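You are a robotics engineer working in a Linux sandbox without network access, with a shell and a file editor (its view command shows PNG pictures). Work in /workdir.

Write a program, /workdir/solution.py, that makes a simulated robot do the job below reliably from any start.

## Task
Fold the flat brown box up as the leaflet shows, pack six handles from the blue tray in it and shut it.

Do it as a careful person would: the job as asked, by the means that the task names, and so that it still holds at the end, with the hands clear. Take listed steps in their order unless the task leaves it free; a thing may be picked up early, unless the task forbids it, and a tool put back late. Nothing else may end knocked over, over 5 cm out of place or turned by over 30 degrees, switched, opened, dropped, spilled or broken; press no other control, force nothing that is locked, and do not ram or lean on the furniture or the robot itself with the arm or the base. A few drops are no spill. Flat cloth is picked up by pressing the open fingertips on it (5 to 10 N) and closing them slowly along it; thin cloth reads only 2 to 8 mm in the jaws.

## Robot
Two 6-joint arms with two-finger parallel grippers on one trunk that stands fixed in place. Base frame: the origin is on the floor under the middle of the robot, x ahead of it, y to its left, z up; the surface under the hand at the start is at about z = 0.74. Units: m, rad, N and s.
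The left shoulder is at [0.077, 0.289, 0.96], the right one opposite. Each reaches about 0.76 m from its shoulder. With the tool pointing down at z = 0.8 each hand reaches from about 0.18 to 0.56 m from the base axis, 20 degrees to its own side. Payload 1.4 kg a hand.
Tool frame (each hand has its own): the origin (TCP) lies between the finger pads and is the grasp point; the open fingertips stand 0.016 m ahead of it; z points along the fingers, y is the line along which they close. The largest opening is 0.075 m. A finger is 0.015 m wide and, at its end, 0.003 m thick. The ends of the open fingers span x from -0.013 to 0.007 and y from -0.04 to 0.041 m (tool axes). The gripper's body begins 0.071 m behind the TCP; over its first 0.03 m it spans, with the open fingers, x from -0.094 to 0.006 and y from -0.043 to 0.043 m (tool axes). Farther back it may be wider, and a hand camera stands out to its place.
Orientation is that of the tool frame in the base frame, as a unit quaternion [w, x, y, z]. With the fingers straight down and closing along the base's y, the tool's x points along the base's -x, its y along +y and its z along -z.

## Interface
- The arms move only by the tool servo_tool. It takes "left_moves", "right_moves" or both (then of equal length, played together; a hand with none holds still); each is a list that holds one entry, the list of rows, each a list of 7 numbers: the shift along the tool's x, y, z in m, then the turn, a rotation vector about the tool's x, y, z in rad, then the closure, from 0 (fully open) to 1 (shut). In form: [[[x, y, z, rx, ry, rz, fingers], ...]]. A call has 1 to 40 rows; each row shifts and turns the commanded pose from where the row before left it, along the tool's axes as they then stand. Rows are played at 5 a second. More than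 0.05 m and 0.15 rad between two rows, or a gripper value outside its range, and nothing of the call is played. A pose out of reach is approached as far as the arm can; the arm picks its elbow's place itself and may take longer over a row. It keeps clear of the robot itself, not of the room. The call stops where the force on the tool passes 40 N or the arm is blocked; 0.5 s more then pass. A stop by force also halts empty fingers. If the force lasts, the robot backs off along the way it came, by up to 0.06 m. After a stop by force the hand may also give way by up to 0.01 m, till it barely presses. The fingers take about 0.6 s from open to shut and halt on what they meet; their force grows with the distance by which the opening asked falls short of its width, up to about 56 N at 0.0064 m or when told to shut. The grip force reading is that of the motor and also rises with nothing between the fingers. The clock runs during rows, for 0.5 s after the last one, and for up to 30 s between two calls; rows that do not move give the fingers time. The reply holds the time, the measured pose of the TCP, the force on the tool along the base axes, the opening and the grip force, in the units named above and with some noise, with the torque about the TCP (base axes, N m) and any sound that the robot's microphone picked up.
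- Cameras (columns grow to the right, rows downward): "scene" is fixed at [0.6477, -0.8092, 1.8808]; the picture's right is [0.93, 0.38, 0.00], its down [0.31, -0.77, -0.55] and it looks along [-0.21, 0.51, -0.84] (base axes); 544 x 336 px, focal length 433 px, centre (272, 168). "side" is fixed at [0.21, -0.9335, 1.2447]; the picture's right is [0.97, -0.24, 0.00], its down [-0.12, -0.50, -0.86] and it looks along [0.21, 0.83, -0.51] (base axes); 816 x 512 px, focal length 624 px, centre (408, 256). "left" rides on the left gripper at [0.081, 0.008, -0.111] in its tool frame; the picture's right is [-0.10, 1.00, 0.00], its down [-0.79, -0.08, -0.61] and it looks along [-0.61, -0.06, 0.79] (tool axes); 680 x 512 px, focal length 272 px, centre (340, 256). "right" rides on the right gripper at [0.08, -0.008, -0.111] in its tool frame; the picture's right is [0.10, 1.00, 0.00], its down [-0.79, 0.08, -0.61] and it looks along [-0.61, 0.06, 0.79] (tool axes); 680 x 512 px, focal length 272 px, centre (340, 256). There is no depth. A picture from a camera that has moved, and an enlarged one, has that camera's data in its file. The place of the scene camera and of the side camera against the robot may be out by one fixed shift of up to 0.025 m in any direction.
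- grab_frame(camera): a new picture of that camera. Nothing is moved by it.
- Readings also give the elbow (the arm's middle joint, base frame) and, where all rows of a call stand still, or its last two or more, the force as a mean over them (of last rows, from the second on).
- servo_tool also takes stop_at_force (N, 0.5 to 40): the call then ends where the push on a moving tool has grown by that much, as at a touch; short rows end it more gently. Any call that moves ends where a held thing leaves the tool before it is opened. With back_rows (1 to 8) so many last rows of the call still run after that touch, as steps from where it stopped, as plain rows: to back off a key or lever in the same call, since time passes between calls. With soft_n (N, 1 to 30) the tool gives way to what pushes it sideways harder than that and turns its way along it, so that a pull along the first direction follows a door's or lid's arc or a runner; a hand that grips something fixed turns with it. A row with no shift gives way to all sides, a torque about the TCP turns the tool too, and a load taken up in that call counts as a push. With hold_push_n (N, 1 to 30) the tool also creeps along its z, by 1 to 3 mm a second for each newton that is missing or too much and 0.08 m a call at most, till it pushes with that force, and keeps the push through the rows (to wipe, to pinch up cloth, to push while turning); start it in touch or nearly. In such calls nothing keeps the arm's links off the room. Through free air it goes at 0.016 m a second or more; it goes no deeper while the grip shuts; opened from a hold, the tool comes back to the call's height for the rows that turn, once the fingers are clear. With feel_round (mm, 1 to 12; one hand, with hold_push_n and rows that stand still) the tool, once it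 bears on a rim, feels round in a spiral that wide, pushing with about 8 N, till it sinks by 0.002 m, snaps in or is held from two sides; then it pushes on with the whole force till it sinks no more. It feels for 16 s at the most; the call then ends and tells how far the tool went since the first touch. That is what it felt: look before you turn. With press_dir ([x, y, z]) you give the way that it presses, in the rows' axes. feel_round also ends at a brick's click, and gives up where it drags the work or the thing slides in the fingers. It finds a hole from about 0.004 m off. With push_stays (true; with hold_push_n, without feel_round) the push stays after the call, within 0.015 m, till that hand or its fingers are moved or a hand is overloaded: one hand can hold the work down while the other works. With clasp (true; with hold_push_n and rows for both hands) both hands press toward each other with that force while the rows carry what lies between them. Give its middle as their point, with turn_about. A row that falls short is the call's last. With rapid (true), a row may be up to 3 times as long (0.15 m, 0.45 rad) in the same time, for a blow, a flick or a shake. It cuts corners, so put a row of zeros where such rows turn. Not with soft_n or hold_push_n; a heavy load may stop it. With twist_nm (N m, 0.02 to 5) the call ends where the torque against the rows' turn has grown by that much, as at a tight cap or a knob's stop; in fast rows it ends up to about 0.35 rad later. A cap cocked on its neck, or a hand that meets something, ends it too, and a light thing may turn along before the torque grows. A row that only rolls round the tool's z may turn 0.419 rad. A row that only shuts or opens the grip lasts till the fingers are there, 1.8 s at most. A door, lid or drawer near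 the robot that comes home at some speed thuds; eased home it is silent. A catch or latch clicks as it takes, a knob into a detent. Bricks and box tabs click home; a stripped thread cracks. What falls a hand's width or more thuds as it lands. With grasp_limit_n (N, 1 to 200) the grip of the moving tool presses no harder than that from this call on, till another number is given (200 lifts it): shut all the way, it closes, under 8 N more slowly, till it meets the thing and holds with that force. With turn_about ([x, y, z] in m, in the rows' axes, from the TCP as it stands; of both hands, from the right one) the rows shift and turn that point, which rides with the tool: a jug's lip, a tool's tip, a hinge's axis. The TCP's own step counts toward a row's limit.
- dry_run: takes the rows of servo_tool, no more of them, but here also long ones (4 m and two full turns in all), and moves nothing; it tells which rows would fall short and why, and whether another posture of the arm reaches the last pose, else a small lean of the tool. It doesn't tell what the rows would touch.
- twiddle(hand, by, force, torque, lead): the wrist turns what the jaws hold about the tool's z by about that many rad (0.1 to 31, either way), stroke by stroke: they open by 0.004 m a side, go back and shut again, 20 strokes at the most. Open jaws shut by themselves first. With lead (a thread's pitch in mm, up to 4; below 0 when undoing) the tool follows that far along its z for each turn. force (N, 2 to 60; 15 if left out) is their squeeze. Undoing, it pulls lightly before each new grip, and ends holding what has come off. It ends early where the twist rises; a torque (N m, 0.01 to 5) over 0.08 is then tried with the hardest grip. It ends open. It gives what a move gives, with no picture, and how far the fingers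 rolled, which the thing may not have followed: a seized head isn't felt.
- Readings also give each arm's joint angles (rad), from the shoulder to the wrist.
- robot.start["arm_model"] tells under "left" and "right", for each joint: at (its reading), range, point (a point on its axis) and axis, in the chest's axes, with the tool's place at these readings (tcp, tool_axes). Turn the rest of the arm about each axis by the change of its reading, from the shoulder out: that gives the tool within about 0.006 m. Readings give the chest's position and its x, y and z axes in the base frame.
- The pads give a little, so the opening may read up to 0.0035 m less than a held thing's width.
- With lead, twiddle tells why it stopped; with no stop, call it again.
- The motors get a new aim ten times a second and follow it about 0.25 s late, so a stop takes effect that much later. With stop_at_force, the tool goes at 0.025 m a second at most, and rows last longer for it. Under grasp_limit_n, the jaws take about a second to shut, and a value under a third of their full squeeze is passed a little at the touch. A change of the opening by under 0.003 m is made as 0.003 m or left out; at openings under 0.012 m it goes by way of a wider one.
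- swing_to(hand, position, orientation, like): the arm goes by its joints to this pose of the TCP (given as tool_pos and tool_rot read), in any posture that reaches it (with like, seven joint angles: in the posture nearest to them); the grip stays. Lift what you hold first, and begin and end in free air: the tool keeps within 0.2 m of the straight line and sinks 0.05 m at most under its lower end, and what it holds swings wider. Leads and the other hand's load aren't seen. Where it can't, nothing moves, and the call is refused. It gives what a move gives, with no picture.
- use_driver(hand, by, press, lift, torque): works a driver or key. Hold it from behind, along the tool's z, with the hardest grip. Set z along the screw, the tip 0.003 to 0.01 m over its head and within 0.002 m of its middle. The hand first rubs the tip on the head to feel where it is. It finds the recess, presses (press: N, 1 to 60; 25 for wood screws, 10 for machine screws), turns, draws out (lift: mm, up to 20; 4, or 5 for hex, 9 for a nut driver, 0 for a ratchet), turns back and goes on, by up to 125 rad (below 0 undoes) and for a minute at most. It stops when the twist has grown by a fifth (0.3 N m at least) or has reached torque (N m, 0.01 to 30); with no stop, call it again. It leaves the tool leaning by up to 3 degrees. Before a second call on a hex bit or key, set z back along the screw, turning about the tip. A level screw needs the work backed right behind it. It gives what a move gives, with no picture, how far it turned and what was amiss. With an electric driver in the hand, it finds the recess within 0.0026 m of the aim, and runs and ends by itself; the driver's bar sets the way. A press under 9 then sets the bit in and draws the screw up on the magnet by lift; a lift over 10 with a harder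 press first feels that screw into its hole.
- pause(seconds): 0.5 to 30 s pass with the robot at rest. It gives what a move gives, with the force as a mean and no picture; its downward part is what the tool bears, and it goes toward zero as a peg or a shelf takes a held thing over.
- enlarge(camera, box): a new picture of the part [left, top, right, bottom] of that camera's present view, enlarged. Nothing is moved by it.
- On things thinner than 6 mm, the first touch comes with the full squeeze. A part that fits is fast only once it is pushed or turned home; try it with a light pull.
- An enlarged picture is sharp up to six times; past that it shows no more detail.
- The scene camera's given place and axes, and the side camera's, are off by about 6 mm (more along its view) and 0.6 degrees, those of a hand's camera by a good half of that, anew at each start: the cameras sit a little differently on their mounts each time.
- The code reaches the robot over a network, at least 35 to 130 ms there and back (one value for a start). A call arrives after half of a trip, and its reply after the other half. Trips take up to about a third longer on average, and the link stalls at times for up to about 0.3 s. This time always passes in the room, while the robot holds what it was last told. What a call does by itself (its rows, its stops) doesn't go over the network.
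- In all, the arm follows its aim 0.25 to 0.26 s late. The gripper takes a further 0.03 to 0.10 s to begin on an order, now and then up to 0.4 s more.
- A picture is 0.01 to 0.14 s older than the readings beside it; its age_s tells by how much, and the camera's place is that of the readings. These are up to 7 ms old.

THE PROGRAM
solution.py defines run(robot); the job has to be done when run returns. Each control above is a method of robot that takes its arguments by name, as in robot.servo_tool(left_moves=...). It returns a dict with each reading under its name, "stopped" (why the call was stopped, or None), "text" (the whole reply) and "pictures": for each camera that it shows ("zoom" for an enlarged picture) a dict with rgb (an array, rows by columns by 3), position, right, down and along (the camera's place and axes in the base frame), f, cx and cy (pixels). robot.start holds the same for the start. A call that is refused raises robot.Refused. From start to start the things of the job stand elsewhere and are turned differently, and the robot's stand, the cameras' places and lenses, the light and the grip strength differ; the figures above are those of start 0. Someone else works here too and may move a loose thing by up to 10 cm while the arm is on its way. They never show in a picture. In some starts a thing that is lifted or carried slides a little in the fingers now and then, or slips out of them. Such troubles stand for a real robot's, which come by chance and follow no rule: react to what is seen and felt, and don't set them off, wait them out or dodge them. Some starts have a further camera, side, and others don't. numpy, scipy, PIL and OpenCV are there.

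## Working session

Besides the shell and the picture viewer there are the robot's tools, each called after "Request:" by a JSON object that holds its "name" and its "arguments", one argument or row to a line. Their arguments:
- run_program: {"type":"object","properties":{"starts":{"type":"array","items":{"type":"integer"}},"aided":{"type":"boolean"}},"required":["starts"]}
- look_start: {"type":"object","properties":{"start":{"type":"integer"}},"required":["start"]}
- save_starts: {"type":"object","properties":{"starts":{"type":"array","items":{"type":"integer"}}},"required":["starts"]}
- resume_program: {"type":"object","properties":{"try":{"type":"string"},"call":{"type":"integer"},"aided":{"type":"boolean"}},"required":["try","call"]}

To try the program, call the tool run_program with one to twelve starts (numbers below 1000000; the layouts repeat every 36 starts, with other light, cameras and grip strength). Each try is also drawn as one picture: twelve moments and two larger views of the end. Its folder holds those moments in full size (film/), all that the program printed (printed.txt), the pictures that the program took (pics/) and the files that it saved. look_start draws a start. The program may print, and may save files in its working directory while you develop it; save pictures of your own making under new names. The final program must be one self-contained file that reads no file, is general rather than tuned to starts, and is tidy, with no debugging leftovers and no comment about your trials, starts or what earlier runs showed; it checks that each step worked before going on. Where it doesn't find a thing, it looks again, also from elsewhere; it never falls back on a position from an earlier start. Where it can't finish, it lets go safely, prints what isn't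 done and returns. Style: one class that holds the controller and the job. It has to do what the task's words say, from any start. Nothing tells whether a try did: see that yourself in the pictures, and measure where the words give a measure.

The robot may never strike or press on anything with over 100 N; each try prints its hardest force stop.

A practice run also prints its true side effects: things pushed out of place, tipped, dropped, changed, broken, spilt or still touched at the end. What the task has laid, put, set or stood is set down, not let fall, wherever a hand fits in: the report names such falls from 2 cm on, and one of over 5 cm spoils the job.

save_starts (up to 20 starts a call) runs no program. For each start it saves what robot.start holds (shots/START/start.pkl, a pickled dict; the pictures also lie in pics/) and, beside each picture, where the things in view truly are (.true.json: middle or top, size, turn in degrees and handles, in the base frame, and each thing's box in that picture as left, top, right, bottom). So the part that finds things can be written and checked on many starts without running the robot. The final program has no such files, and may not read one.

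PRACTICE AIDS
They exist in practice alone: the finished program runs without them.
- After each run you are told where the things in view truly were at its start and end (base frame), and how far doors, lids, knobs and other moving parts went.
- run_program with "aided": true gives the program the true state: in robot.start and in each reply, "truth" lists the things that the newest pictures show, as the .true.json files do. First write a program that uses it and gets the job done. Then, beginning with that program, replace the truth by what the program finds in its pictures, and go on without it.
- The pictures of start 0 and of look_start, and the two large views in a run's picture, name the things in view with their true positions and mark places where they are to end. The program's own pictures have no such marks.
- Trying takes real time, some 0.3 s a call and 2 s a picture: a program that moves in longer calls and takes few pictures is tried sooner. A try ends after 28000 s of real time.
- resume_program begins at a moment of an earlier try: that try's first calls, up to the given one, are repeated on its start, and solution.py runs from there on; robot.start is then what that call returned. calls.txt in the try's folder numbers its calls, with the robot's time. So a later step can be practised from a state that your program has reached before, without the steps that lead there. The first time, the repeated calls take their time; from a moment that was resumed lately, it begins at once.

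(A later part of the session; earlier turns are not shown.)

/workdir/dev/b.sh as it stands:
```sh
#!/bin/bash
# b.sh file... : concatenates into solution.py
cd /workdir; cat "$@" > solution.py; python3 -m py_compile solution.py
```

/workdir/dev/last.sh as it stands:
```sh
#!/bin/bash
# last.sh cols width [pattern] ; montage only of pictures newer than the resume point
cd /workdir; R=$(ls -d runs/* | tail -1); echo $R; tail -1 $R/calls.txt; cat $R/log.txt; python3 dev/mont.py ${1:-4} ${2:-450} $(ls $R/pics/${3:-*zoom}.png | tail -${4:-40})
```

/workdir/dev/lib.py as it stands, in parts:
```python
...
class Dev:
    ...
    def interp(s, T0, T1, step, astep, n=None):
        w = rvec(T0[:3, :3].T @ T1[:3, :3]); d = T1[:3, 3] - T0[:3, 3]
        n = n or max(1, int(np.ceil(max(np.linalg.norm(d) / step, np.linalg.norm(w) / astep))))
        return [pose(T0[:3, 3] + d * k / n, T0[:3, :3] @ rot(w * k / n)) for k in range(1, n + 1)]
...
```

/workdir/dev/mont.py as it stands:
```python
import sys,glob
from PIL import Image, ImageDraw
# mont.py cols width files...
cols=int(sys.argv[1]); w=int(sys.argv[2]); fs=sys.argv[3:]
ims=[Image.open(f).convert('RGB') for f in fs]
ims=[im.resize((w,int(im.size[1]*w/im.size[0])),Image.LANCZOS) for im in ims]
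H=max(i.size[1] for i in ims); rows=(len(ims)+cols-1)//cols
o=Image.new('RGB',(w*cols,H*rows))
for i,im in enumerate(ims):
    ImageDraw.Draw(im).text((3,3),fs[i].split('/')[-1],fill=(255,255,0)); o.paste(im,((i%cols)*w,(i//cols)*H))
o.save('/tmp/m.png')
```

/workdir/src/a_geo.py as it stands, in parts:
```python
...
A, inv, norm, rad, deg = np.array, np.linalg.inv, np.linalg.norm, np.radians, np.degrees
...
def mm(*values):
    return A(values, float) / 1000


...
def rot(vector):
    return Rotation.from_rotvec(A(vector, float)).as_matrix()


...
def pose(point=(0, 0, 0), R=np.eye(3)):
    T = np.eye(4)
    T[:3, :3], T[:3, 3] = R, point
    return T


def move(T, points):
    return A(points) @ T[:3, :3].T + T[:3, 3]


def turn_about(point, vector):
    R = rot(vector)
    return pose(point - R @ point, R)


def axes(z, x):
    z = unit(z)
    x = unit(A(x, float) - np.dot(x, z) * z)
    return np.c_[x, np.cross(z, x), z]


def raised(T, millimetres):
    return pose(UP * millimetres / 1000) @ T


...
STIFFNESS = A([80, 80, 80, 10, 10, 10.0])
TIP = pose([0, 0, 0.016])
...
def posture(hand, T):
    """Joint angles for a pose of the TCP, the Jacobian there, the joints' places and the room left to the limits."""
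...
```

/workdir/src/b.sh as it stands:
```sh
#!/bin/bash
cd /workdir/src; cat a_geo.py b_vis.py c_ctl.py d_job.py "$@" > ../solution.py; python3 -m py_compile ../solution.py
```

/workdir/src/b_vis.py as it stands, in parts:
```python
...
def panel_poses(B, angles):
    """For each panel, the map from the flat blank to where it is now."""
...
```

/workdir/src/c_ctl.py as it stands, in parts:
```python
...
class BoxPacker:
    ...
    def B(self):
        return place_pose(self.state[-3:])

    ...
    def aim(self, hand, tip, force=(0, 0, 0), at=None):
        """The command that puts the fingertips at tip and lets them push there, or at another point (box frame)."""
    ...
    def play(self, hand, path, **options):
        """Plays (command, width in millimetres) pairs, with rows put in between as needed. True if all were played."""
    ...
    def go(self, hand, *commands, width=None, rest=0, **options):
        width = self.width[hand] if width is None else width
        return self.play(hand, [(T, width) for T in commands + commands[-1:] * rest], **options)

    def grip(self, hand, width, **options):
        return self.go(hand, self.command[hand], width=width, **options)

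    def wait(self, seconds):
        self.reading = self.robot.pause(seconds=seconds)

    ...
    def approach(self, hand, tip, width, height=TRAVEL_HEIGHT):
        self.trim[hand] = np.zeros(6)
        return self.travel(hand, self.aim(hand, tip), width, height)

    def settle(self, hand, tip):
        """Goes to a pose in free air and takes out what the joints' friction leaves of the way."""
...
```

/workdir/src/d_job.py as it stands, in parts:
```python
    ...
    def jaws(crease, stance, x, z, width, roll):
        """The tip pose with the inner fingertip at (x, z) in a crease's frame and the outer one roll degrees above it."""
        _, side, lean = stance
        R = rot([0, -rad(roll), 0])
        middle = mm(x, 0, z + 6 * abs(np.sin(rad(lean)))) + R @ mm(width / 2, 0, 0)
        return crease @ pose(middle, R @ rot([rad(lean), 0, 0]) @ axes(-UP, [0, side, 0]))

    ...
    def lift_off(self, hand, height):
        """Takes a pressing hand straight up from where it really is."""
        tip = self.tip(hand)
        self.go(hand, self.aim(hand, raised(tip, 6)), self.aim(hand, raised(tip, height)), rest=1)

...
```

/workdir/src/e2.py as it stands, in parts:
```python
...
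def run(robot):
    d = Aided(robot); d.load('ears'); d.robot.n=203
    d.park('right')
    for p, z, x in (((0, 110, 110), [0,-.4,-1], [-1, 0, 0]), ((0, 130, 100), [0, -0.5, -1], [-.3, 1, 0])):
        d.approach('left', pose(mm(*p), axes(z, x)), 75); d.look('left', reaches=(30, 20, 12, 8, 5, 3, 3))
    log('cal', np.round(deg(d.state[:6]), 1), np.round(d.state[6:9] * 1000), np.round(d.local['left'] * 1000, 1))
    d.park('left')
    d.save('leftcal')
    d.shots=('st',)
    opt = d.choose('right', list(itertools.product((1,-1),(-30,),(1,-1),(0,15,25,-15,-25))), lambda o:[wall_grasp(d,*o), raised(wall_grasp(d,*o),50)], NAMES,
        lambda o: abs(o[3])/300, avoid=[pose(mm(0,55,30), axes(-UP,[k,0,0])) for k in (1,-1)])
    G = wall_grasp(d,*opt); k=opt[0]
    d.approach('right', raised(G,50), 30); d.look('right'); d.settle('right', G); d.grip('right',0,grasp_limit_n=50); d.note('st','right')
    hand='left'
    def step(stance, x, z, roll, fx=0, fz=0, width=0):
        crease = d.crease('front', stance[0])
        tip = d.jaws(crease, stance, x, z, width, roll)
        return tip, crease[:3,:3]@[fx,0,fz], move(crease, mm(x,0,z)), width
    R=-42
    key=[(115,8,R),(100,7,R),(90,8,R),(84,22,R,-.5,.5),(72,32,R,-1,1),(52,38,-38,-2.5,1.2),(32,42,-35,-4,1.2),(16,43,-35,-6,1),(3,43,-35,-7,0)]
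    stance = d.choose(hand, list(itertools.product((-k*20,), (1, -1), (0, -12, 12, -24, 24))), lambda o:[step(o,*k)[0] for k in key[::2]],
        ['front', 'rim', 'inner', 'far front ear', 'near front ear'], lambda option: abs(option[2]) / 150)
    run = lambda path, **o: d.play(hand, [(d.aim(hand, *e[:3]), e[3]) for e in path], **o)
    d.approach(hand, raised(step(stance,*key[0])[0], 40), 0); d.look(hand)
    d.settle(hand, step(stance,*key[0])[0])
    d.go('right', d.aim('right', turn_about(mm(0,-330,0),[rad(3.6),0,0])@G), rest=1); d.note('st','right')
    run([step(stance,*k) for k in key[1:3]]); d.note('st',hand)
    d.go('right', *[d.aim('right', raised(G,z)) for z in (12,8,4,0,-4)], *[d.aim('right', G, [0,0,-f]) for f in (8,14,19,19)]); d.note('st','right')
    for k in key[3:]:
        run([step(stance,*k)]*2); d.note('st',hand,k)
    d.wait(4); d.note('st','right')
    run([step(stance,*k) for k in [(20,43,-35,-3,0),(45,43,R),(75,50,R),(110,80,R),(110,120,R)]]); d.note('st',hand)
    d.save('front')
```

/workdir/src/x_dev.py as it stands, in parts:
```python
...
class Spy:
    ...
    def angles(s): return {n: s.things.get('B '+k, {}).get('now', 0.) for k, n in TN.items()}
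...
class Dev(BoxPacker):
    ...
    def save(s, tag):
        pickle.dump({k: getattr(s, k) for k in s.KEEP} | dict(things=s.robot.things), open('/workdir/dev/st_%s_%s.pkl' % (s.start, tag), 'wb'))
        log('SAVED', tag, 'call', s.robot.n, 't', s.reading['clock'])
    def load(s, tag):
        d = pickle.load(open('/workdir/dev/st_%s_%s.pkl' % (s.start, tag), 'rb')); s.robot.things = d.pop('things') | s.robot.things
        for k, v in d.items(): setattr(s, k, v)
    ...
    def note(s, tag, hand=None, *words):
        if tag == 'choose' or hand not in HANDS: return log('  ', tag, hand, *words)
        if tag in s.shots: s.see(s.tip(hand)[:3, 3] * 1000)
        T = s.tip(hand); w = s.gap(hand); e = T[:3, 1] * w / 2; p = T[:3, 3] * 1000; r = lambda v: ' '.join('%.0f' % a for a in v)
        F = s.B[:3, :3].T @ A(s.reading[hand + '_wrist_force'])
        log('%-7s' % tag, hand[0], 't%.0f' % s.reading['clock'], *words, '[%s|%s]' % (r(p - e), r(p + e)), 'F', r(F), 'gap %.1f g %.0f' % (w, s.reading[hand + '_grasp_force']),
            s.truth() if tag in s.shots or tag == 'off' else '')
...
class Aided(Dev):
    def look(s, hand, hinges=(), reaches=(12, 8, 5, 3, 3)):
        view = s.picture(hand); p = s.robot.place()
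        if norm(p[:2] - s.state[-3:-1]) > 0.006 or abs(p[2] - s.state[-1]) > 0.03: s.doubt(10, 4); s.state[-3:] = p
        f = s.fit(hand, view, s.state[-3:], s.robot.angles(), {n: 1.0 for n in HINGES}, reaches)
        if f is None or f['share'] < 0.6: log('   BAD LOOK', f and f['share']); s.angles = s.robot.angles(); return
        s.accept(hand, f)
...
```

Request:
{"name": "resume_program", "arguments": {
  "try": "031_start5",
  "call": 203,
  "aided": true
}}

```text
start 5: the program ran to its end; ended at 454 s after 40 calls; force stops 0; side effects: flat box right side is still touched; flat box right back ear is still touched; picture: runs/035_start5/film.png
truly, at the start (base frame, m): flat brown box middle [0.43, -0.17, 0.741], turned 180.0 degrees; handle middle [0.514, 0.126, 0.757], turned -80.0 degrees; flat brown box inside top [0.43, -0.172, 0.743], turned 180.0 degrees; handle middle [0.333, 0.162, 0.757], turned -74.0 degrees; handle middle [0.499, 0.197, 0.757], turned -70.0 degrees; handle middle [0.416, 0.179, 0.757], turned -81.0 degrees; handle middle [0.431, 0.109, 0.757], turned -73.0 degrees; handle middle [0.348, 0.091, 0.757], turned -84.0 degrees; flat brown box right front ear middle [0.32, -0.067, 0.741], turned to -0.0 degrees (shut 90.0, open 0.0); flat brown box right side middle [0.319, -0.17, 0.741], turned to 0.0 degrees (shut 90.0, open 0.0); flat brown box front wall middle [0.43, -0.069, 0.741], turned to -0.0 degrees (shut 90.0, open 0.0); flat brown box wall top middle [0.43, -0.042, 0.741], turned to -0.0 degrees (shut 90.0, open 0.0); flat brown box inner wall middle [0.43, -0.015, 0.741], turned to 0.0 degrees (shut 90.0, open 0.0); flat brown box right back ear middle [0.319, -0.27, 0.741], turned to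 0.0 degrees (shut 90.0, open 0.0); flat brown box back wall middle [0.43, -0.271, 0.741], turned to -0.0 degrees (shut 90.0, open 0.0); flat brown box left front ear middle [0.541, -0.068, 0.741], turned to -0.0 degrees (shut 90.0, open 0.0)
truly, at the end (base frame, m): flat brown box middle [0.422, -0.183, 0.741], turned -165.0 degrees; handle middle [0.514, 0.126, 0.757], turned -80.0 degrees; flat brown box inside top [0.422, -0.185, 0.743], turned -165.0 degrees; handle middle [0.333, 0.162, 0.757], turned -74.0 degrees; handle middle [0.499, 0.197, 0.757], turned -70.0 degrees; handle middle [0.416, 0.179, 0.757], turned -81.0 degrees; handle middle [0.431, 0.109, 0.757], turned -73.0 degrees; handle middle [0.348, 0.091, 0.757], turned -84.0 degrees; flat brown box right side middle [0.336, -0.206, 0.765], turned to 85.7 degrees (shut 90.0, open 0.0); flat brown box right back ear middle [0.381, -0.282, 0.767], turned to 62.7 degrees (shut 90.0, open 0.0); flat brown box right front ear middle [0.346, -0.128, 0.768], turned to 90.8 degrees (shut 90.0, open 0.0); flat brown box back wall middle [0.447, -0.281, 0.741], turned to 0.3 degrees (shut 90.0, open 0.0); flat brown box inner wall middle [0.383, -0.033, 0.742], turned to 0.0 degrees (shut 90.0, open 0.0); flat brown box wall top middle [0.389, -0.059, 0.742], turned to -0.0 degrees (shut 90.0, open 0.0); flat brown box left back ear middle [0.501, -0.238, 0.769], turned to 90.1 degrees (shut 90.0, open 0.0); flat brown box front wall middle [0.396, -0.086, 0.742], turned to 0.2 degrees (shut 90.0, open 0.0)
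truly, parts that move: flat brown box right front ear turns from 90 (shut) to 0 (open) degrees: -0 at the start, -0 to 90.8 on the way, 90.8 at the end; flat brown box right side turns from 90 (shut) to 0 (open) degrees: 0 at the start, 0 to 92 on the way, 85.7 at the end; flat brown box front wall turns from 90 (shut) to 0 (open) degrees: -0 at the start, -0 to 0.7 on the way, 0.2 at the end; flat brown box wall top turns from 90 (shut) to 0 (open) degrees: -0 at the start, -0 to -0 on the way, -0 at the end; flat brown box inner wall turns from 90 (shut) to 0 (open) degrees: 0 at the start, 0 to 0 on the way, 0 at the end; flat brown box right back ear turns from 90 (shut) to 0 (open) degrees: 0 at the start, 0 to 83.5 on the way, 62.7 at the end; flat brown box back wall turns from 90 (shut) to 0 (open) degrees: -0 at the start, -0 to 1.8 on the way, 0.3 at the end; flat brown box left front ear turns from 90 (shut) to 0 (open) degrees: -0 at the start, -0 to 87.5 on the way, 86.5 at the end
```

```bash
cd /workdir; bash dev/last.sh 4 420 '*zoom' 12
```

```text
runs/035_start5
243 454.4 s enlarge
cal [-0.1 -1.7  2.4  2.7  3.1  0.6] [ 14. -11.  -3.] [ 0.3  0.5 -0.3  1.6  0.2  0.9]
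SAVED leftcal call 209 t 419.0
   choose right (-1, -30, 1, 25) room 0.82 free 12
st      r t429 [-87 -28 31|-84 -28 32] F 1 -2 12 gap 3.2 g 55 box 425 -172 15 t1 fs=83 ns=84 ffe=88 nfe=91 fbe=90 nbe=69
   choose left (20, 1, 0) room 0.72 free 58
st      r t437 [-96 -32 34|-94 -32 35] F -1 0 2 gap 2.4 g 56 box 421 -182 15 t2 back=2 fs=83 ns=85 ffe=88 nfe=91 fbe=90 nbe=64
st      l t438 [-21 171 7|-21 171 7] F -2 3 1 gap 0.0 g 42 box 421 -183 15 t2 back=2 fs=83 ns=85 ffe=87 nfe=91 fbe=90 nbe=64
st      r t441 [-97 -32 27|-95 -32 27] F -1 -3 30 gap 2.4 g 55 box 422 -184 15 t0 fs=83 ns=86 ffe=87 nfe=91 fbe=90 nbe=64
st      l t442 (84, 22, -42, -0.5, 0.5) [-19 158 24|-19 158 24] F -1 1 -1 gap 0.0 g 42 box 422 -184 15 t0 fs=83 ns=86 ffe=87 nfe=91 fbe=90 nbe=64
st      l t443 (72, 32, -42, -1, 1) [-18 140 38|-18 140 38] F 0 -1 -1 gap 0.0 g 42 box 422 -184 15 t0 fs=83 ns=86 ffe=87 nfe=91 fbe=90 nbe=64
st      l t444 (52, 38, -38, -2.5, 1.2) [-14 110 57|-14 110 57] F -1 1 1 gap 0.0 g 42 box 422 -184 15 t0 fs=83 ns=86 ffe=87 nfe=91 fbe=90 nbe=63
st      l t445 (32, 42, -35, -4, 1.2) [-12 83 69|-12 83 69] F -1 2 0 gap 0.0 g 42 box 422 -184 15 t0 fs=83 ns=86 ffe=87 nfe=91 fbe=90 nbe=63
st      l t447 (16, 43, -35, -6, 1) [-11 57 77|-11 57 77] F 0 -1 1 gap 0.0 g 41 box 422 -184 15 t0 fs=83 ns=86 ffe=87 nfe=91 fbe=90 nbe=63
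st      l t448 (3, 43, -35, -7, 0) [-12 43 76|-12 43 76] F -0 1 -0 gap 0.0 g 42 box 422 -184 15 t0 fs=83 ns=86 ffe=87 nfe=91 fbe=90 nbe=63
st      r t452 [-97 -32 27|-95 -32 27] F -2 -3 30 gap 2.0 g 55 box 422 -183 15 t0 fs=83 ns=86 ffe=86 nfe=91 fbe=90 nbe=63
st      l t454 [-21 186 117|-21 186 117] F 1 1 -3 gap 0.0 g 42 box 422 -183 15 t0 fs=83 ns=86 ffe=86 nfe=91 fbe=90 nbe=63
SAVED front call 243 t 454.3
```

View /tmp/m.png

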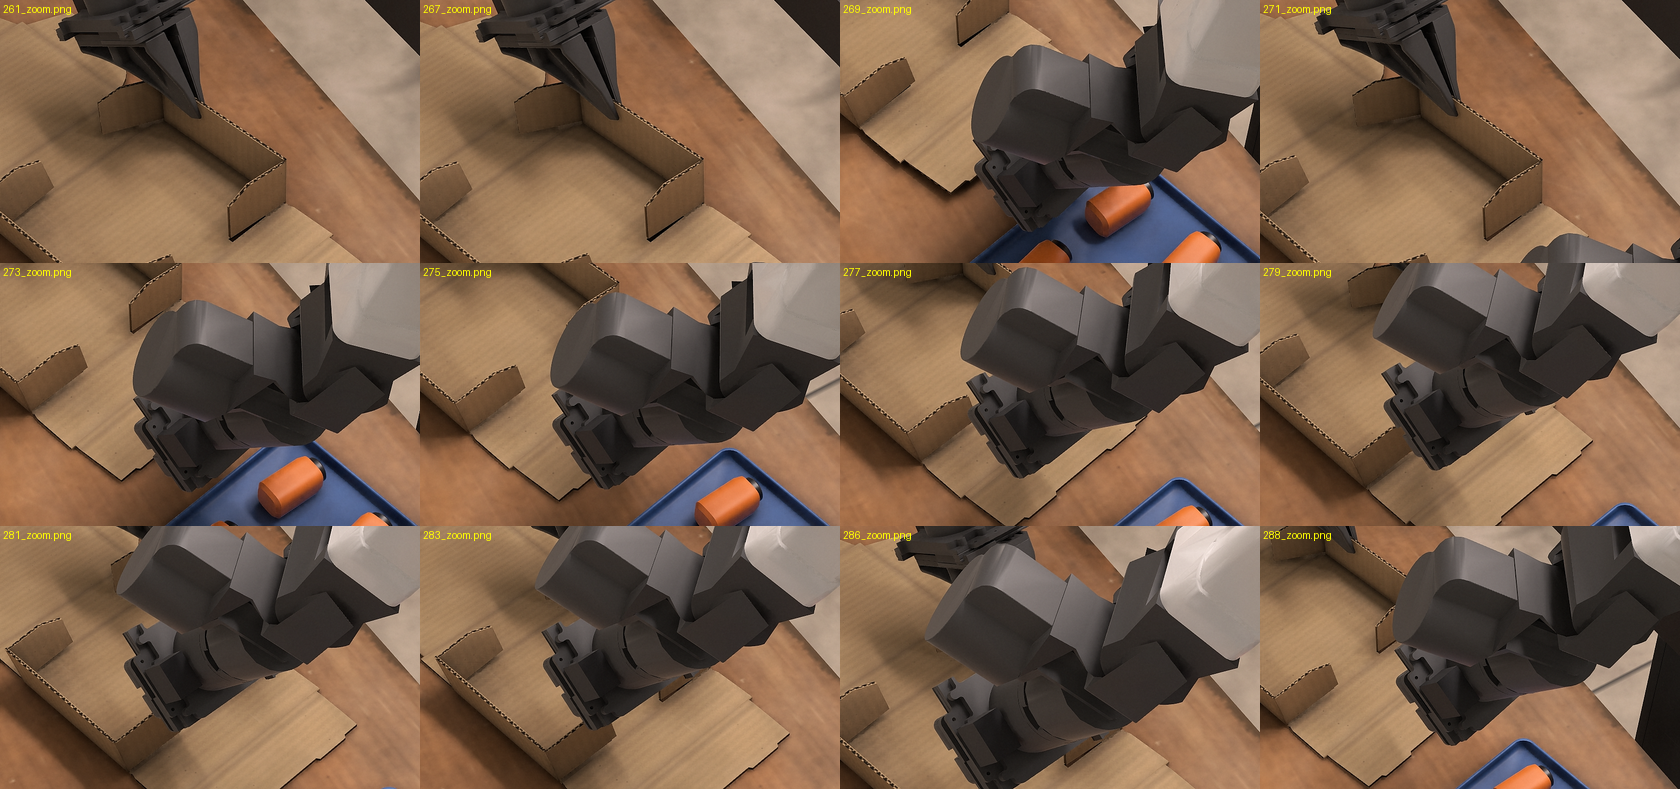

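```bash
cd /workdir/src; python3 - <<'EOF'
s=open('e2.py').read()
a=s.index("    d = Aided(robot)"); b=s.index("    d.shots=")
s=s[:a]+"    d = Aided(robot); d.load('leftcal'); d.robot.n=209\n"+s[b:]
s=s.replace("(-30,),(1,-1),(0,15,25,-15,-25)","(-30,),(1,-1),(0,8,-8)")
s=s.replace("d.go('right', d.aim('right', turn_about(mm(0,-330,0),[rad(3.6),0,0])@G), rest=1)","d.go('right', d.aim('right', turn_about(mm(0,-330,0),[rad(4),0,0])@G), rest=1)")
open('e2.py','w').write(s)
EOF
./b.sh x_dev.py e2.py
```

```text
(no output)
```

Request:
{"name": "resume_program", "arguments": {
  "try": "035_start5",
  "call": 209,
  "aided": true
}}

```text
start 5: the program ran to its end; ended at 453 s after 32 calls; force stops 0; side effects: flat box right side is still touched; picture: runs/036_start5/film.png
truly, at the start (base frame, m): flat brown box middle [0.43, -0.17, 0.741], turned 180.0 degrees; handle middle [0.514, 0.126, 0.757], turned -80.0 degrees; flat brown box inside top [0.43, -0.172, 0.743], turned 180.0 degrees; handle middle [0.333, 0.162, 0.757], turned -74.0 degrees; handle middle [0.499, 0.197, 0.757], turned -70.0 degrees; handle middle [0.416, 0.179, 0.757], turned -81.0 degrees; handle middle [0.431, 0.109, 0.757], turned -73.0 degrees; handle middle [0.348, 0.091, 0.757], turned -84.0 degrees; flat brown box right front ear middle [0.32, -0.067, 0.741], turned to -0.0 degrees (shut 90.0, open 0.0); flat brown box right side middle [0.319, -0.17, 0.741], turned to 0.0 degrees (shut 90.0, open 0.0); flat brown box front wall middle [0.43, -0.069, 0.741], turned to -0.0 degrees (shut 90.0, open 0.0); flat brown box wall top middle [0.43, -0.042, 0.741], turned to -0.0 degrees (shut 90.0, open 0.0); flat brown box inner wall middle [0.43, -0.015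, 0.741], turned to 0.0 degrees (shut 90.0, open 0.0); flat brown box right back ear middle [0.319, -0.27, 0.741], turned to 0.0 degrees (shut 90.0, open 0.0); flat brown box back wall middle [0.43, -0.271, 0.741], turned to -0.0 degrees (shut 90.0, open 0.0); flat brown box left front ear middle [0.541, -0.068, 0.741], turned to -0.0 degrees (shut 90.0, open 0.0)
truly, at the end (base frame, m): flat brown box middle [0.418, -0.174, 0.741], turned -161.0 degrees; handle middle [0.514, 0.126, 0.757], turned -80.0 degrees; flat brown box inside top [0.418, -0.175, 0.743], turned -161.0 degrees; handle middle [0.333, 0.162, 0.757], turned -74.0 degrees; handle middle [0.499, 0.197, 0.757], turned -70.0 degrees; handle middle [0.416, 0.179, 0.757], turned -81.0 degrees; handle middle [0.431, 0.109, 0.757], turned -73.0 degrees; handle middle [0.348, 0.091, 0.757], turned -84.0 degrees; flat brown box right side middle [0.334, -0.202, 0.765], turned to 84.4 degrees (shut 90.0, open 0.0); flat brown box right back ear middle [0.383, -0.267, 0.768], turned to 81.8 degrees (shut 90.0, open 0.0); flat brown box inner wall middle [0.379, -0.058, 0.8], turned to 5.4 degrees (shut 90.0, open 0.0); flat brown box right front ear middle [0.338, -0.124, 0.768], turned to 90.8 degrees (shut 90.0, open 0.0); flat brown box back wall middle [0.45, -0.269, 0.741], turned to 0.2 degrees (shut 90.0, open 0.0); flat brown box wall top middle [0.38, -0.063, 0.773], turned to 37.7 degrees (shut 90.0, open 0.0); flat brown box left back ear middle [0.5, -0.223, 0.768], turned to 90.4 degrees (shut 90.0, open 0.0); flat brown box front wall middle [0.387, -0.083, 0.756], turned to 36.0 degrees (shut 90.0, open 0.0)
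truly, parts that move: flat brown box right front ear turns from 90 (shut) to 0 (open) degrees: -0 at the start, -0 to 90.8 on the way, 90.8 at the end; flat brown box right side turns from 90 (shut) to 0 (open) degrees: 0 at the start, 0 to 84.5 on the way, 84.4 at the end; flat brown box front wall turns from 90 (shut) to 0 (open) degrees: -0 at the start, -0 to 75.7 on the way, 36 at the end; flat brown box wall top turns from 90 (shut) to 0 (open) degrees: -0 at the start, -0 to 76.1 on the way, 37.7 at the end; flat brown box inner wall turns from 90 (shut) to 0 (open) degrees: 0 at the start, 0 to 17.5 on the way, 5.4 at the end; flat brown box right back ear turns from 90 (shut) to 0 (open) degrees: 0 at the start, 0 to 81.9 on the way, 81.8 at the end; flat brown box back wall turns from 90 (shut) to 0 (open) degrees: -0 at the start, -0 to 0.9 on the way, 0.2 at the end; flat brown box left front ear turns from 90 (shut) to 0 (open) degrees: -0 at the start, -0 to 87.5 on the way, 87.5 at the end
```

```bash
cd /workdir; bash dev/last.sh 4 420 '*zoom' 12
```

```text
runs/036_start5
241 452.9 s enlarge
   choose right (-1, -30, 1, 8) room 0.77 free -15
st      r t428 [-90 -30 20|-88 -30 21] F -1 1 -0 gap 2.0 g 56 box 418 -169 20 t0 fs=83 ns=84 ffe=88 nfe=91 fbe=90 nbe=82
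   choose left (20, 1, 0) room 0.72 free 59
st      r t436 [-92 -32 38|-90 -32 39] F -0 1 -0 gap 2.0 g 56 box 415 -168 20 t5 fs=83 ns=82 ffe=88 nfe=91 fbe=90 nbe=82
st      l t437 [-20 167 10|-20 167 10] F 0 1 1 gap 0.0 g 40 box 415 -168 20 t5 fs=83 ns=82 ffe=88 nfe=91 fbe=90 nbe=82
st      r t439 [-93 -31 18|-91 -31 19] F 1 0 19 gap 2.0 g 56 box 415 -167 20 t0 front=8 rim=4 inner=3 fs=83 ns=84 ffe=88 nfe=91 fbe=90 nbe=82
st      l t440 (84, 22, -42, -0.5, 0.5) [-21 167 16|-21 167 16] F -0 2 -1 gap 0.0 g 40 box 415 -167 20 t0 front=11 rim=6 inner=5 fs=83 ns=84 ffe=88 nfe=91 fbe=90 nbe=82
st      l t442 (72, 32, -42, -1, 1) [-20 165 20|-20 165 20] F 1 6 -0 gap 0.0 g 41 box 415 -168 20 t0 front=11 rim=9 inner=8 fs=83 ns=84 ffe=88 nfe=91 fbe=90 nbe=82
st      l t443 (52, 38, -38, -2.5, 1.2) [-18 136 38|-18 136 38] F 0 6 1 gap 0.0 g 40 box 418 -174 19 t0 front=12 rim=34 inner=18 fs=83 ns=84 ffe=88 nfe=91 fbe=90 nbe=82
st      l t444 (32, 42, -35, -4, 1.2) [-19 104 50|-19 104 50] F -0 5 2 gap 0.0 g 40 box 418 -174 19 t0 front=25 rim=76 inner=15 fs=83 ns=84 ffe=88 nfe=91 fbe=90 nbe=82
st      l t445 (16, 43, -35, -6, 1) [-18 68 68|-18 68 68] F -1 3 0 gap 0.0 g 41 box 418 -174 19 t0 front=65 rim=63 inner=10 fs=83 ns=84 ffe=88 nfe=91 fbe=90 nbe=82
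st      l t446 (3, 43, -35, -7, 0) [-16 50 73|-16 50 73] F -0 2 1 gap 0.0 g 40 box 418 -174 19 t0 front=76 rim=61 inner=9 fs=83 ns=84 ffe=88 nfe=91 fbe=90 nbe=82
st      r t451 [-93 -34 19|-91 -34 19] F 0 -3 18 gap 2.0 g 56 box 418 -174 19 t0 front=76 rim=61 inner=9 fs=83 ns=84 ffe=88 nfe=91 fbe=90 nbe=82
st      l t453 [-19 189 116|-19 189 116] F 0 -2 -1 gap 0.0 g 40 box 418 -174 19 t0 front=36 rim=38 inner=5 fs=83 ns=84 ffe=88 nfe=91 fbe=90 nbe=82
SAVED front call 241 t 452.8
```

View /tmp/m.png

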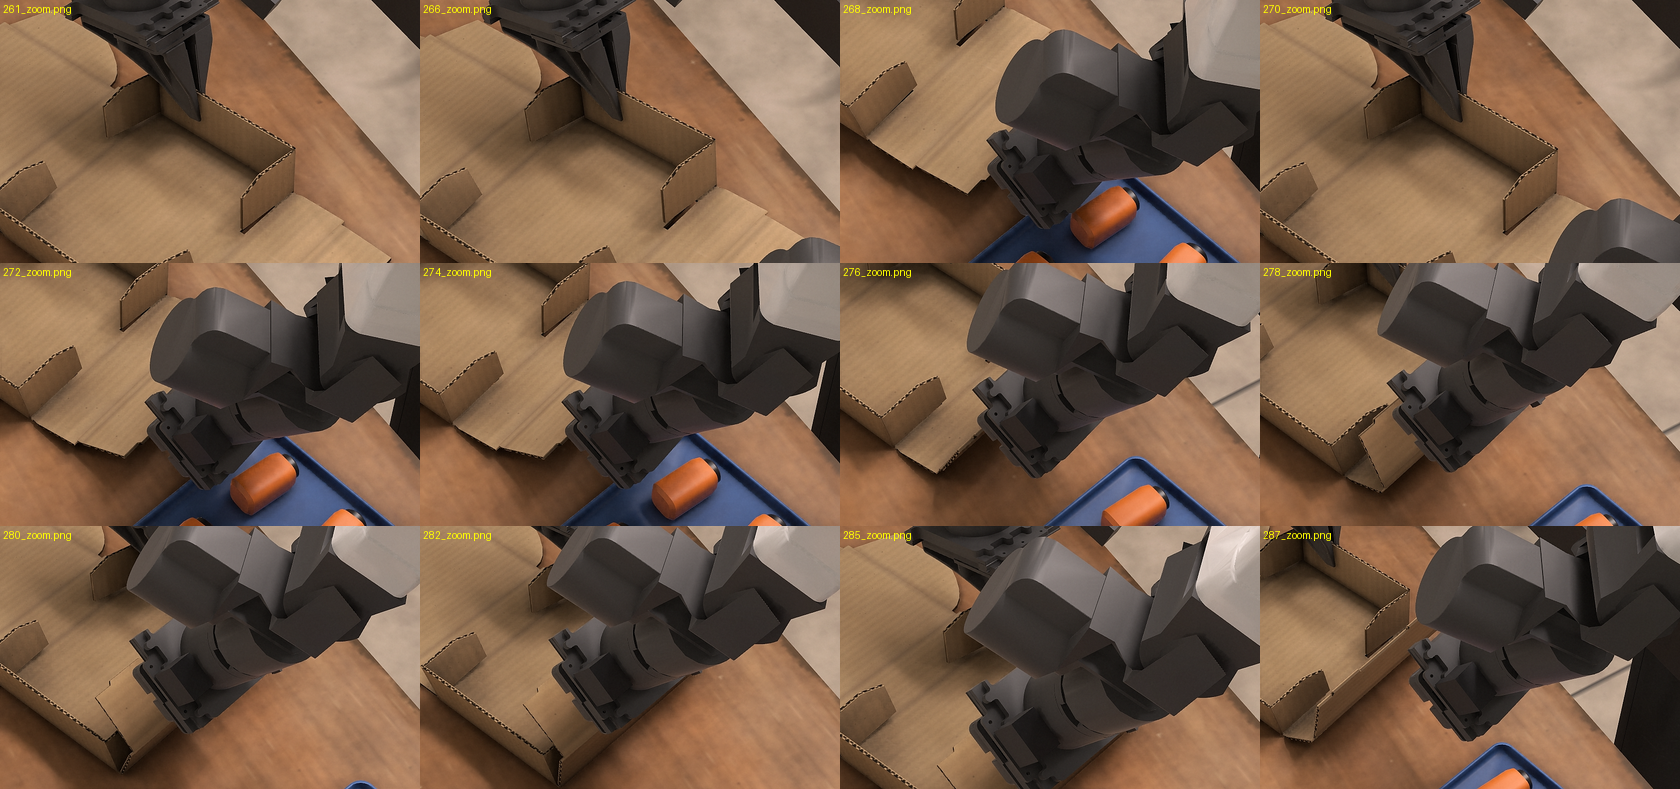

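```bash
cd /workdir/src; cat > e2.py <<'EOF'
def wall_grasp(d, k, v, flip, lean, height=20):
    name = ('far' if k > 0 else 'near') + ' side'
    M = panel_poses(np.eye(4), d.angles)[name]
    R = M[:3,:3] @ rot([0,0,-k*rad(lean)]) @ axes([-k,0,0],[0,flip,0])
    return pose(move(M, mm(k*(86.5+height), v, 1.4)), R)
def stiffness(d, hand, tip, at):
    T = d.B @ tip @ inv(TIP); J = posture(hand, T)['J']
    J = d.B[:3,:3].T @ (J[:3] + np.cross(J[3:].T, move(d.B, at) - T[:3,3]).T)
    return inv(J / STIFFNESS @ J.T)
def curl_point(front, rim, inner):
    way = lambda a: A([np.cos(rad(a)), np.sin(rad(a))])
    total = front + rim + inner
    edge = [0, 1.4] + 48.2*way(front) + 6.8*way(front+rim) + 45*way(total)
    return edge - 18*way(max(total, 58)) + 1.4*way(total-90)
@guard
def run(robot):
    d = Aided(robot); d.load('leftcal'); d.robot.n=209
    d.shots=('st',)
    opt = (-1,-30,1,8)
    G = wall_grasp(d,*opt); k=opt[0]
    d.approach('right', raised(G,50), 30); d.look('right'); d.settle('right', G); d.grip('right',0,grasp_limit_n=50)
    hand='left'
    def step(stance, x, z, roll, width=0):
        crease = d.crease('front', stance[0])
        return d.jaws(crease, stance, x, z, width, roll), move(crease, mm(x,0,z)), width
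    R=-42
    stance = (10,1,0)
    d.approach(hand, raised(step(stance,115,8,R)[0], 40), 0); d.look(hand)
    d.settle(hand, step(stance,115,8,R)[0])
    d.go('right', d.aim('right', turn_about(mm(0,-330,0),[rad(4),0,0])@G), rest=1)
    d.go(hand, *[d.aim(hand, step(stance,x,7,R)[0]) for x in (100,87)])
    d.go('right', *[d.aim('right', raised(G,z)) for z in (12,8,4,0,-4)], *[d.aim('right', G, [0,0,-f]) for f in (8,14,19,19)])
    d.note('st',hand)
    F = np.zeros(3)
    def follow(entry, F, gain=0.6, **o):
        tip, at, width = entry
        d.play(hand, [(d.aim(hand, tip, F, at), width)]*2, **o)
        miss = at - move(d.tip(hand) @ inv(tip), at)
        F = F + gain * stiffness(d, hand, tip, at) @ miss
        return F * min(1, 9/norm(F)), miss
    for f in (16,22,30,40,50,60,70,78,85,90,90):
        F, miss = follow(step(stance, *curl_point(f, .33*f, .2*f), np.interp(f,[20,90],[R,-32])), F)
        d.note('st' if f in (30,50,70,85,90) else 'x', hand, f, np.round(F,1), np.round(miss*1000))
    d.wait(2)
    for turn in (48,55,65,75,85,95,105,115,125,135,145,155,165,175,180):
        r = np.interp(turn,[48,180],[30,90]); x, z = curl_point(90, r, turn-r)
        roll = np.interp(turn,[48,100,170],[-32,-22,0])
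        outer = np.interp(turn,[48,65,85,100],[20,22,6,1.4])
        F, miss = follow(step(stance, x, z, roll, (outer-x)/np.cos(rad(roll))), F, grasp_limit_n=30)
        if turn>=85: F[1] = min(F[1], -4)
        d.note('st' if turn in (55,75,95,115,135,155,180) else 'x', hand, turn, np.round(F,1), np.round(miss*1000))
    d.grip(hand, 0, grasp_limit_n=50); d.wait(1); d.note('st',hand)
    d.grip(hand, 30); d.lift_off(hand, 70); d.note('st',hand)
    d.save('front')
EOF
./b.sh x_dev.py e2.py
```

```text
(no output)
```

Request:
{"name": "resume_program", "arguments": {
  "try": "035_start5",
  "call": 209,
  "aided": true
}}

```text
start 5: the program ran to its end; ended at 481 s after 61 calls; force stops 0; side effects: flat box right side is still touched; picture: runs/037_start5/film.png
truly, at the start (base frame, m): flat brown box middle [0.43, -0.17, 0.741], turned 180.0 degrees; handle middle [0.514, 0.126, 0.757], turned -80.0 degrees; flat brown box inside top [0.43, -0.172, 0.743], turned 180.0 degrees; handle middle [0.333, 0.162, 0.757], turned -74.0 degrees; handle middle [0.499, 0.197, 0.757], turned -70.0 degrees; handle middle [0.416, 0.179, 0.757], turned -81.0 degrees; handle middle [0.431, 0.109, 0.757], turned -73.0 degrees; handle middle [0.348, 0.091, 0.757], turned -84.0 degrees; flat brown box right front ear middle [0.32, -0.067, 0.741], turned to -0.0 degrees (shut 90.0, open 0.0); flat brown box right side middle [0.319, -0.17, 0.741], turned to 0.0 degrees (shut 90.0, open 0.0); flat brown box front wall middle [0.43, -0.069, 0.741], turned to -0.0 degrees (shut 90.0, open 0.0); flat brown box wall top middle [0.43, -0.042, 0.741], turned to -0.0 degrees (shut 90.0, open 0.0); flat brown box inner wall middle [0.43, -0.015, 0.741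], turned to 0.0 degrees (shut 90.0, open 0.0); flat brown box right back ear middle [0.319, -0.27, 0.741], turned to 0.0 degrees (shut 90.0, open 0.0); flat brown box back wall middle [0.43, -0.271, 0.741], turned to -0.0 degrees (shut 90.0, open 0.0); flat brown box left front ear middle [0.541, -0.068, 0.741], turned to -0.0 degrees (shut 90.0, open 0.0)
truly, at the end (base frame, m): flat brown box middle [0.418, -0.171, 0.741], turned -161.0 degrees; handle middle [0.514, 0.126, 0.757], turned -80.0 degrees; flat brown box inside top [0.418, -0.173, 0.743], turned -161.0 degrees; handle middle [0.333, 0.162, 0.757], turned -74.0 degrees; handle middle [0.499, 0.197, 0.757], turned -70.0 degrees; handle middle [0.416, 0.179, 0.757], turned -81.0 degrees; handle middle [0.431, 0.109, 0.757], turned -73.0 degrees; handle middle [0.348, 0.091, 0.757], turned -84.0 degrees; flat brown box right side middle [0.334, -0.201, 0.765], turned to 84.4 degrees (shut 90.0, open 0.0); flat brown box right back ear middle [0.384, -0.265, 0.768], turned to 81.8 degrees (shut 90.0, open 0.0); flat brown box inner wall middle [0.389, -0.091, 0.798], turned to 66.9 degrees (shut 90.0, open 0.0); flat brown box wall top middle [0.383, -0.071, 0.783], turned to 30.7 degrees (shut 90.0, open 0.0); flat brown box front wall middle [0.388, -0.085, 0.761], turned to 52.9 degrees (shut 90.0, open 0.0); flat brown box right front ear middle [0.337, -0.122, 0.768], turned to 89.4 degrees (shut 90.0, open 0.0); flat brown box left front ear middle [0.45, -0.081, 0.769], turned to 87.7 degrees (shut 90.0, open 0.0); flat brown box back wall middle [0.451, -0.267, 0.742], turned to 0.2 degrees (shut 90.0, open 0.0)
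truly, parts that move: flat brown box right front ear turns from 90 (shut) to 0 (open) degrees: -0 at the start, -0 to 117 on the way, 89.4 at the end; flat brown box right side turns from 90 (shut) to 0 (open) degrees: 0 at the start, 0 to 85.6 on the way, 84.4 at the end; flat brown box front wall turns from 90 (shut) to 0 (open) degrees: -0 at the start, -0 to 92.2 on the way, 52.9 at the end; flat brown box wall top turns from 90 (shut) to 0 (open) degrees: -0 at the start, -0 to 59.4 on the way, 30.7 at the end; flat brown box inner wall turns from 90 (shut) to 0 (open) degrees: 0 at the start, 0 to 117.9 on the way, 66.9 at the end; flat brown box right back ear turns from 90 (shut) to 0 (open) degrees: 0 at the start, 0 to 81.9 on the way, 81.8 at the end; flat brown box back wall turns from 90 (shut) to 0 (open) degrees: -0 at the start, -0.1 to 0.8 on the way, 0.2 at the end; flat brown box left front ear turns from 90 (shut) to 0 (open) degrees: -0 at the start, -0 to 106.6 on the way, 87.7 at the end
```

```bash
cd /workdir; bash dev/last.sh 4 420 '*zoom' 16 | sed 's/fs=8. ns=8. //; s/fbe=.. nbe=..//'
```

```text
runs/037_start5
270 480.9 s enlarge
st      l t440 [-10 165 6|-10 165 6] F 0 1 0 gap 0.0 g 40 box 417 -170 20 t1 front=8 rim=4 inner=4 ffe=88 nfe=91 
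x       l t442 16 [-0.1  0.1  1.3] [ 2. -8. 10.] [-12 169 10|-12 169 10] F 0 0 -2 gap 0.0 g 41 
x       l t442 22 [-0.2 -0.4  2.1] [ 2. -9. 10.] [-12 165 21|-12 165 21] F 1 3 -1 gap 0.0 g 40 
st      l t444 30 [-0.4 -2.   1.7] [  1. -10.   7.] [-11 156 39|-11 156 39] F 1 4 -1 gap 0.0 g 41 box 417 -170 20 t0 front=19 rim=12 inner=11 ffe=88 nfe=91 
x       l t445 40 [-0.2 -2.2  1.1] [ 1.  2. -4.] [-11 129 65|-11 129 65] F 1 2 -0 gap 0.0 g 40 
st      l t446 50 [ 0.  -1.7  0.8] [ 1.  5. -5.] [-11 113 76|-11 113 76] F 1 2 -0 gap 0.0 g 40 box 417 -170 20 t0 front=59 rim=8 inner=6 ffe=88 nfe=91 
x       l t447 60 [ 0.1 -1.5  0.7] [ 1.  3. -3.] [-11 99 80|-11 99 80] F -1 3 -1 gap 0.0 g 41 
st      l t448 70 [ 0.2 -1.3  0.4] [ 0.  3. -4.] [-10 83 83|-10 83 83] F -0 2 1 gap 0.0 g 40 box 417 -170 20 t0 front=82 rim=7 inner=6 ffe=88 nfe=91 
x       l t449 78 [ 0.2 -1.5 -0.1] [-0.  2. -4.] [-10 71 83|-10 71 83] F -3 5 1 gap 0.0 g 40 
st      l t450 85 [ 0.1 -2.6 -0.9] [-1. -5. -0.] [-9 66 77|-9 66 77] F -1 6 1 gap 0.0 g 40 box 417 -170 20 t0 front=91 rim=11 inner=8 ffe=93 nfe=94 
st      l t452 90 [ 0.1 -3.8 -1.7] [-0. -5.  0.] [-10 60 74|-10 60 74] F -1 6 2 gap 0.0 g 40 box 417 -170 20 t0 front=92 rim=19 inner=12 ffe=105 nfe=109 
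st      l t453 90 [-0.  -4.5 -2.1] [-0. -4.  1.] [-10 58 74|-10 58 74] F -0 6 2 gap 0.0 g 40 box 417 -170 20 t0 front=92 rim=21 inner=12 ffe=106 nfe=112 
x       l t456 48 [ 0.  -2.6 -0.8] [-1.  7.  0.] [-9 47 74|-9 90 47] F 1 3 1 gap 50.4 g 0 
st      l t458 55 [ 0.  -2.3 -0.9] [-1.  4. -4.] [-9 48 76|-10 93 48] F -1 4 2 gap 53.2 g 0 box 417 -171 19 t0 front=92 rim=34 inner=10 ffe=106 nfe=116 
x       l t459 65 [ 0.  -2.4 -1.6] [-0.  4. -6.] [-10 45 74|-10 94 46] F -1 6 3 gap 56.8 g 0 
st      l t460 75 [ 0.1 -2.7 -2.4] [-0.  4. -7.] [-10 43 70|-10 86 47] F -0 4 3 gap 49.2 g 0 box 417 -171 19 t0 front=92 rim=44 inner=11 ffe=104 nfe=113 
x       l t461 85 [ 0.1 -4.  -2.8] [-0.  5. -6.] [-10 40 63|-10 77 46] F 0 4 4 gap 40.8 g 0 
st      l t462 95 [ 0.2 -4.1 -3.7] [-0.  5. -8.] [-10 39 61|-10 73 45] F -2 6 4 gap 37.6 g 0 box 417 -171 19 t0 front=92 rim=57 inner=13 ffe=102 nfe=108 
x       l t464 105 [ 0.2 -4.6 -5.2] [ -1.   5. -10.] [-9 40 58|-9 73 45] F -1 6 6 gap 35.6 g 3 
st      l t465 115 [ 0.2 -5.2 -7.1] [ -1.   6. -13.] [-9 39 56|-9 72 45] F 0 6 8 gap 35.2 g 2 box 417 -171 19 t0 front=92 rim=59 inner=18 ffe=103 nfe=109 
x       l t466 125 [ 0.1 -4.8 -7.6] [ -1.   6. -14.] [-9 40 53|-9 72 44] F -1 7 9 gap 32.8 g 7 
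st      l t467 135 [ 0.1 -4.2 -8. ] [ -1.   7. -16.] [-9 42 50|-9 72 43] F -1 7 12 gap 30.4 g 10 box 418 -171 19 t0 front=92 rim=58 inner=30 ffe=103 nfe=107 
x       l t468 145 [ 0.  -4.  -8.2] [ -1.   8. -19.] [-9 44 49|-9 71 44] F 3 0 14 gap 27.2 g 12 
st      l t469 155 [-0.  -4.  -8.4] [ -1.  10. -21.] [-9 46 48|-9 69 45] F 1 4 15 gap 23.2 g 11 box 418 -171 19 t0 front=92 rim=57 inner=35 ffe=104 nfe=106 
x       l t470 165 [-0.2 -4.  -8.5] [ -2.  13. -22.] [-8 46 47|-8 68 45] F 4 0 15 gap 22.0 g 25 
x       l t471 175 [-0.2 -4.  -8.6] [ -2.  15. -23.] [-8 47 47|-8 67 45] F -1 7 14 gap 20.8 g 26 
st      l t472 180 [-0.3 -4.  -8.6] [ -2.  15. -23.] [-8 48 46|-8 67 45] F -0 9 14 gap 19.6 g 27 box 418 -171 19 t0 front=91 rim=44 inner=59 ffe=102 nfe=103 
st      l t478 [-8 60 45|-8 68 45] F 0 8 15 gap 8.0 g 44 box 418 -171 19 t0 front=91 rim=26 inner=118 ffe=91 nfe=91 
st      l t481 [3 20 120|3 49 114] F -1 3 -1 gap 30.0 g 0 box 418 -171 19 t0 front=53 rim=31 inner=67 ffe=88 nfe=89 
SAVED front call 270 t 480.8
```

View /tmp/m.png

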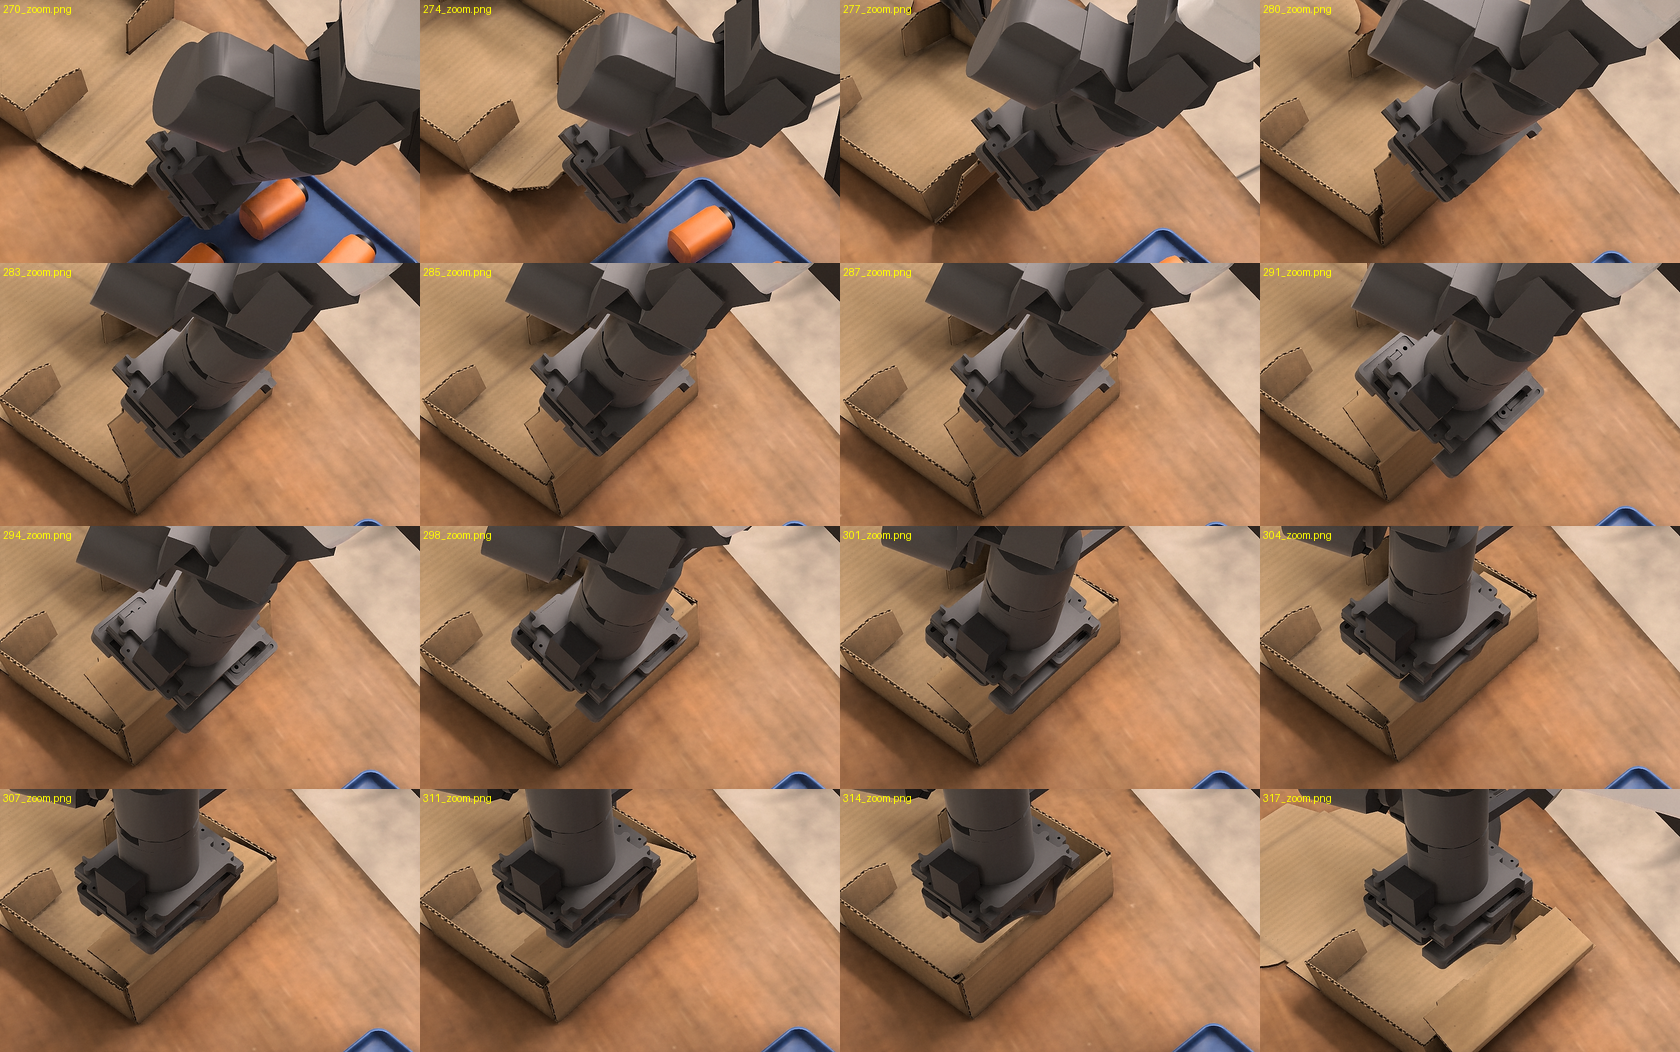

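```bash
cd /workdir/src; python3 - <<'EOF'
s=open('e2.py').read()
s=s.replace("d.grip('right',0,grasp_limit_n=50)\n","d.grip('right',0,grasp_limit_n=50)\n    d.angles['near side']=90; G = wall_grasp(d,*opt)\n")
a=s.index("    F = np.zeros(3)"); b=s.index("    d.grip(hand, 0, grasp")
s=s[:a]+'''    F = A([0,-.5,2])
    def follow(entry, F, gain=0.6, **o):
        tip, at, width = entry
        d.play(hand, [(d.aim(hand, tip, F, at), width)]*2, **o)
        miss = at - move(d.tip(hand) @ inv(tip), at)
        F = F + gain * stiffness(d, hand, tip, at) @ miss
        return F * min(1, 16/norm(F)), miss
    for f in (18,28,42,58,74,90):
        F, miss = follow(step(stance, *curl_point(f, 9, 7), np.interp(f,[20,90],[R,-36])), F)
        d.note('st' if f in (90,) else 'x', hand, f, np.round(F,1), np.round(miss*1000))
    for turn in (28,28,42,56,70,84,98,112,126,140,154,168,180):
        r = min(turn-10, 88); x, z = curl_point(90, r, turn-r)
        roll = np.interp(turn,[60,95,180],[-38,-33,0])
        outer = np.interp(turn,[60,95,125],[18,7,1.4])
        F, miss = follow(step(stance, x, z, roll, (outer-x)/np.cos(rad(roll))), F, grasp_limit_n=30)
        if turn>=85: F[1] = min(F[1], -4)
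        d.note('st' if turn >50 else 'x', hand, turn, np.round(F,1), np.round(miss*1000))
'''+s[b:]
open('e2.py','w').write(s)
EOF
./b.sh x_dev.py e2.py
```

```text
(no output)
```

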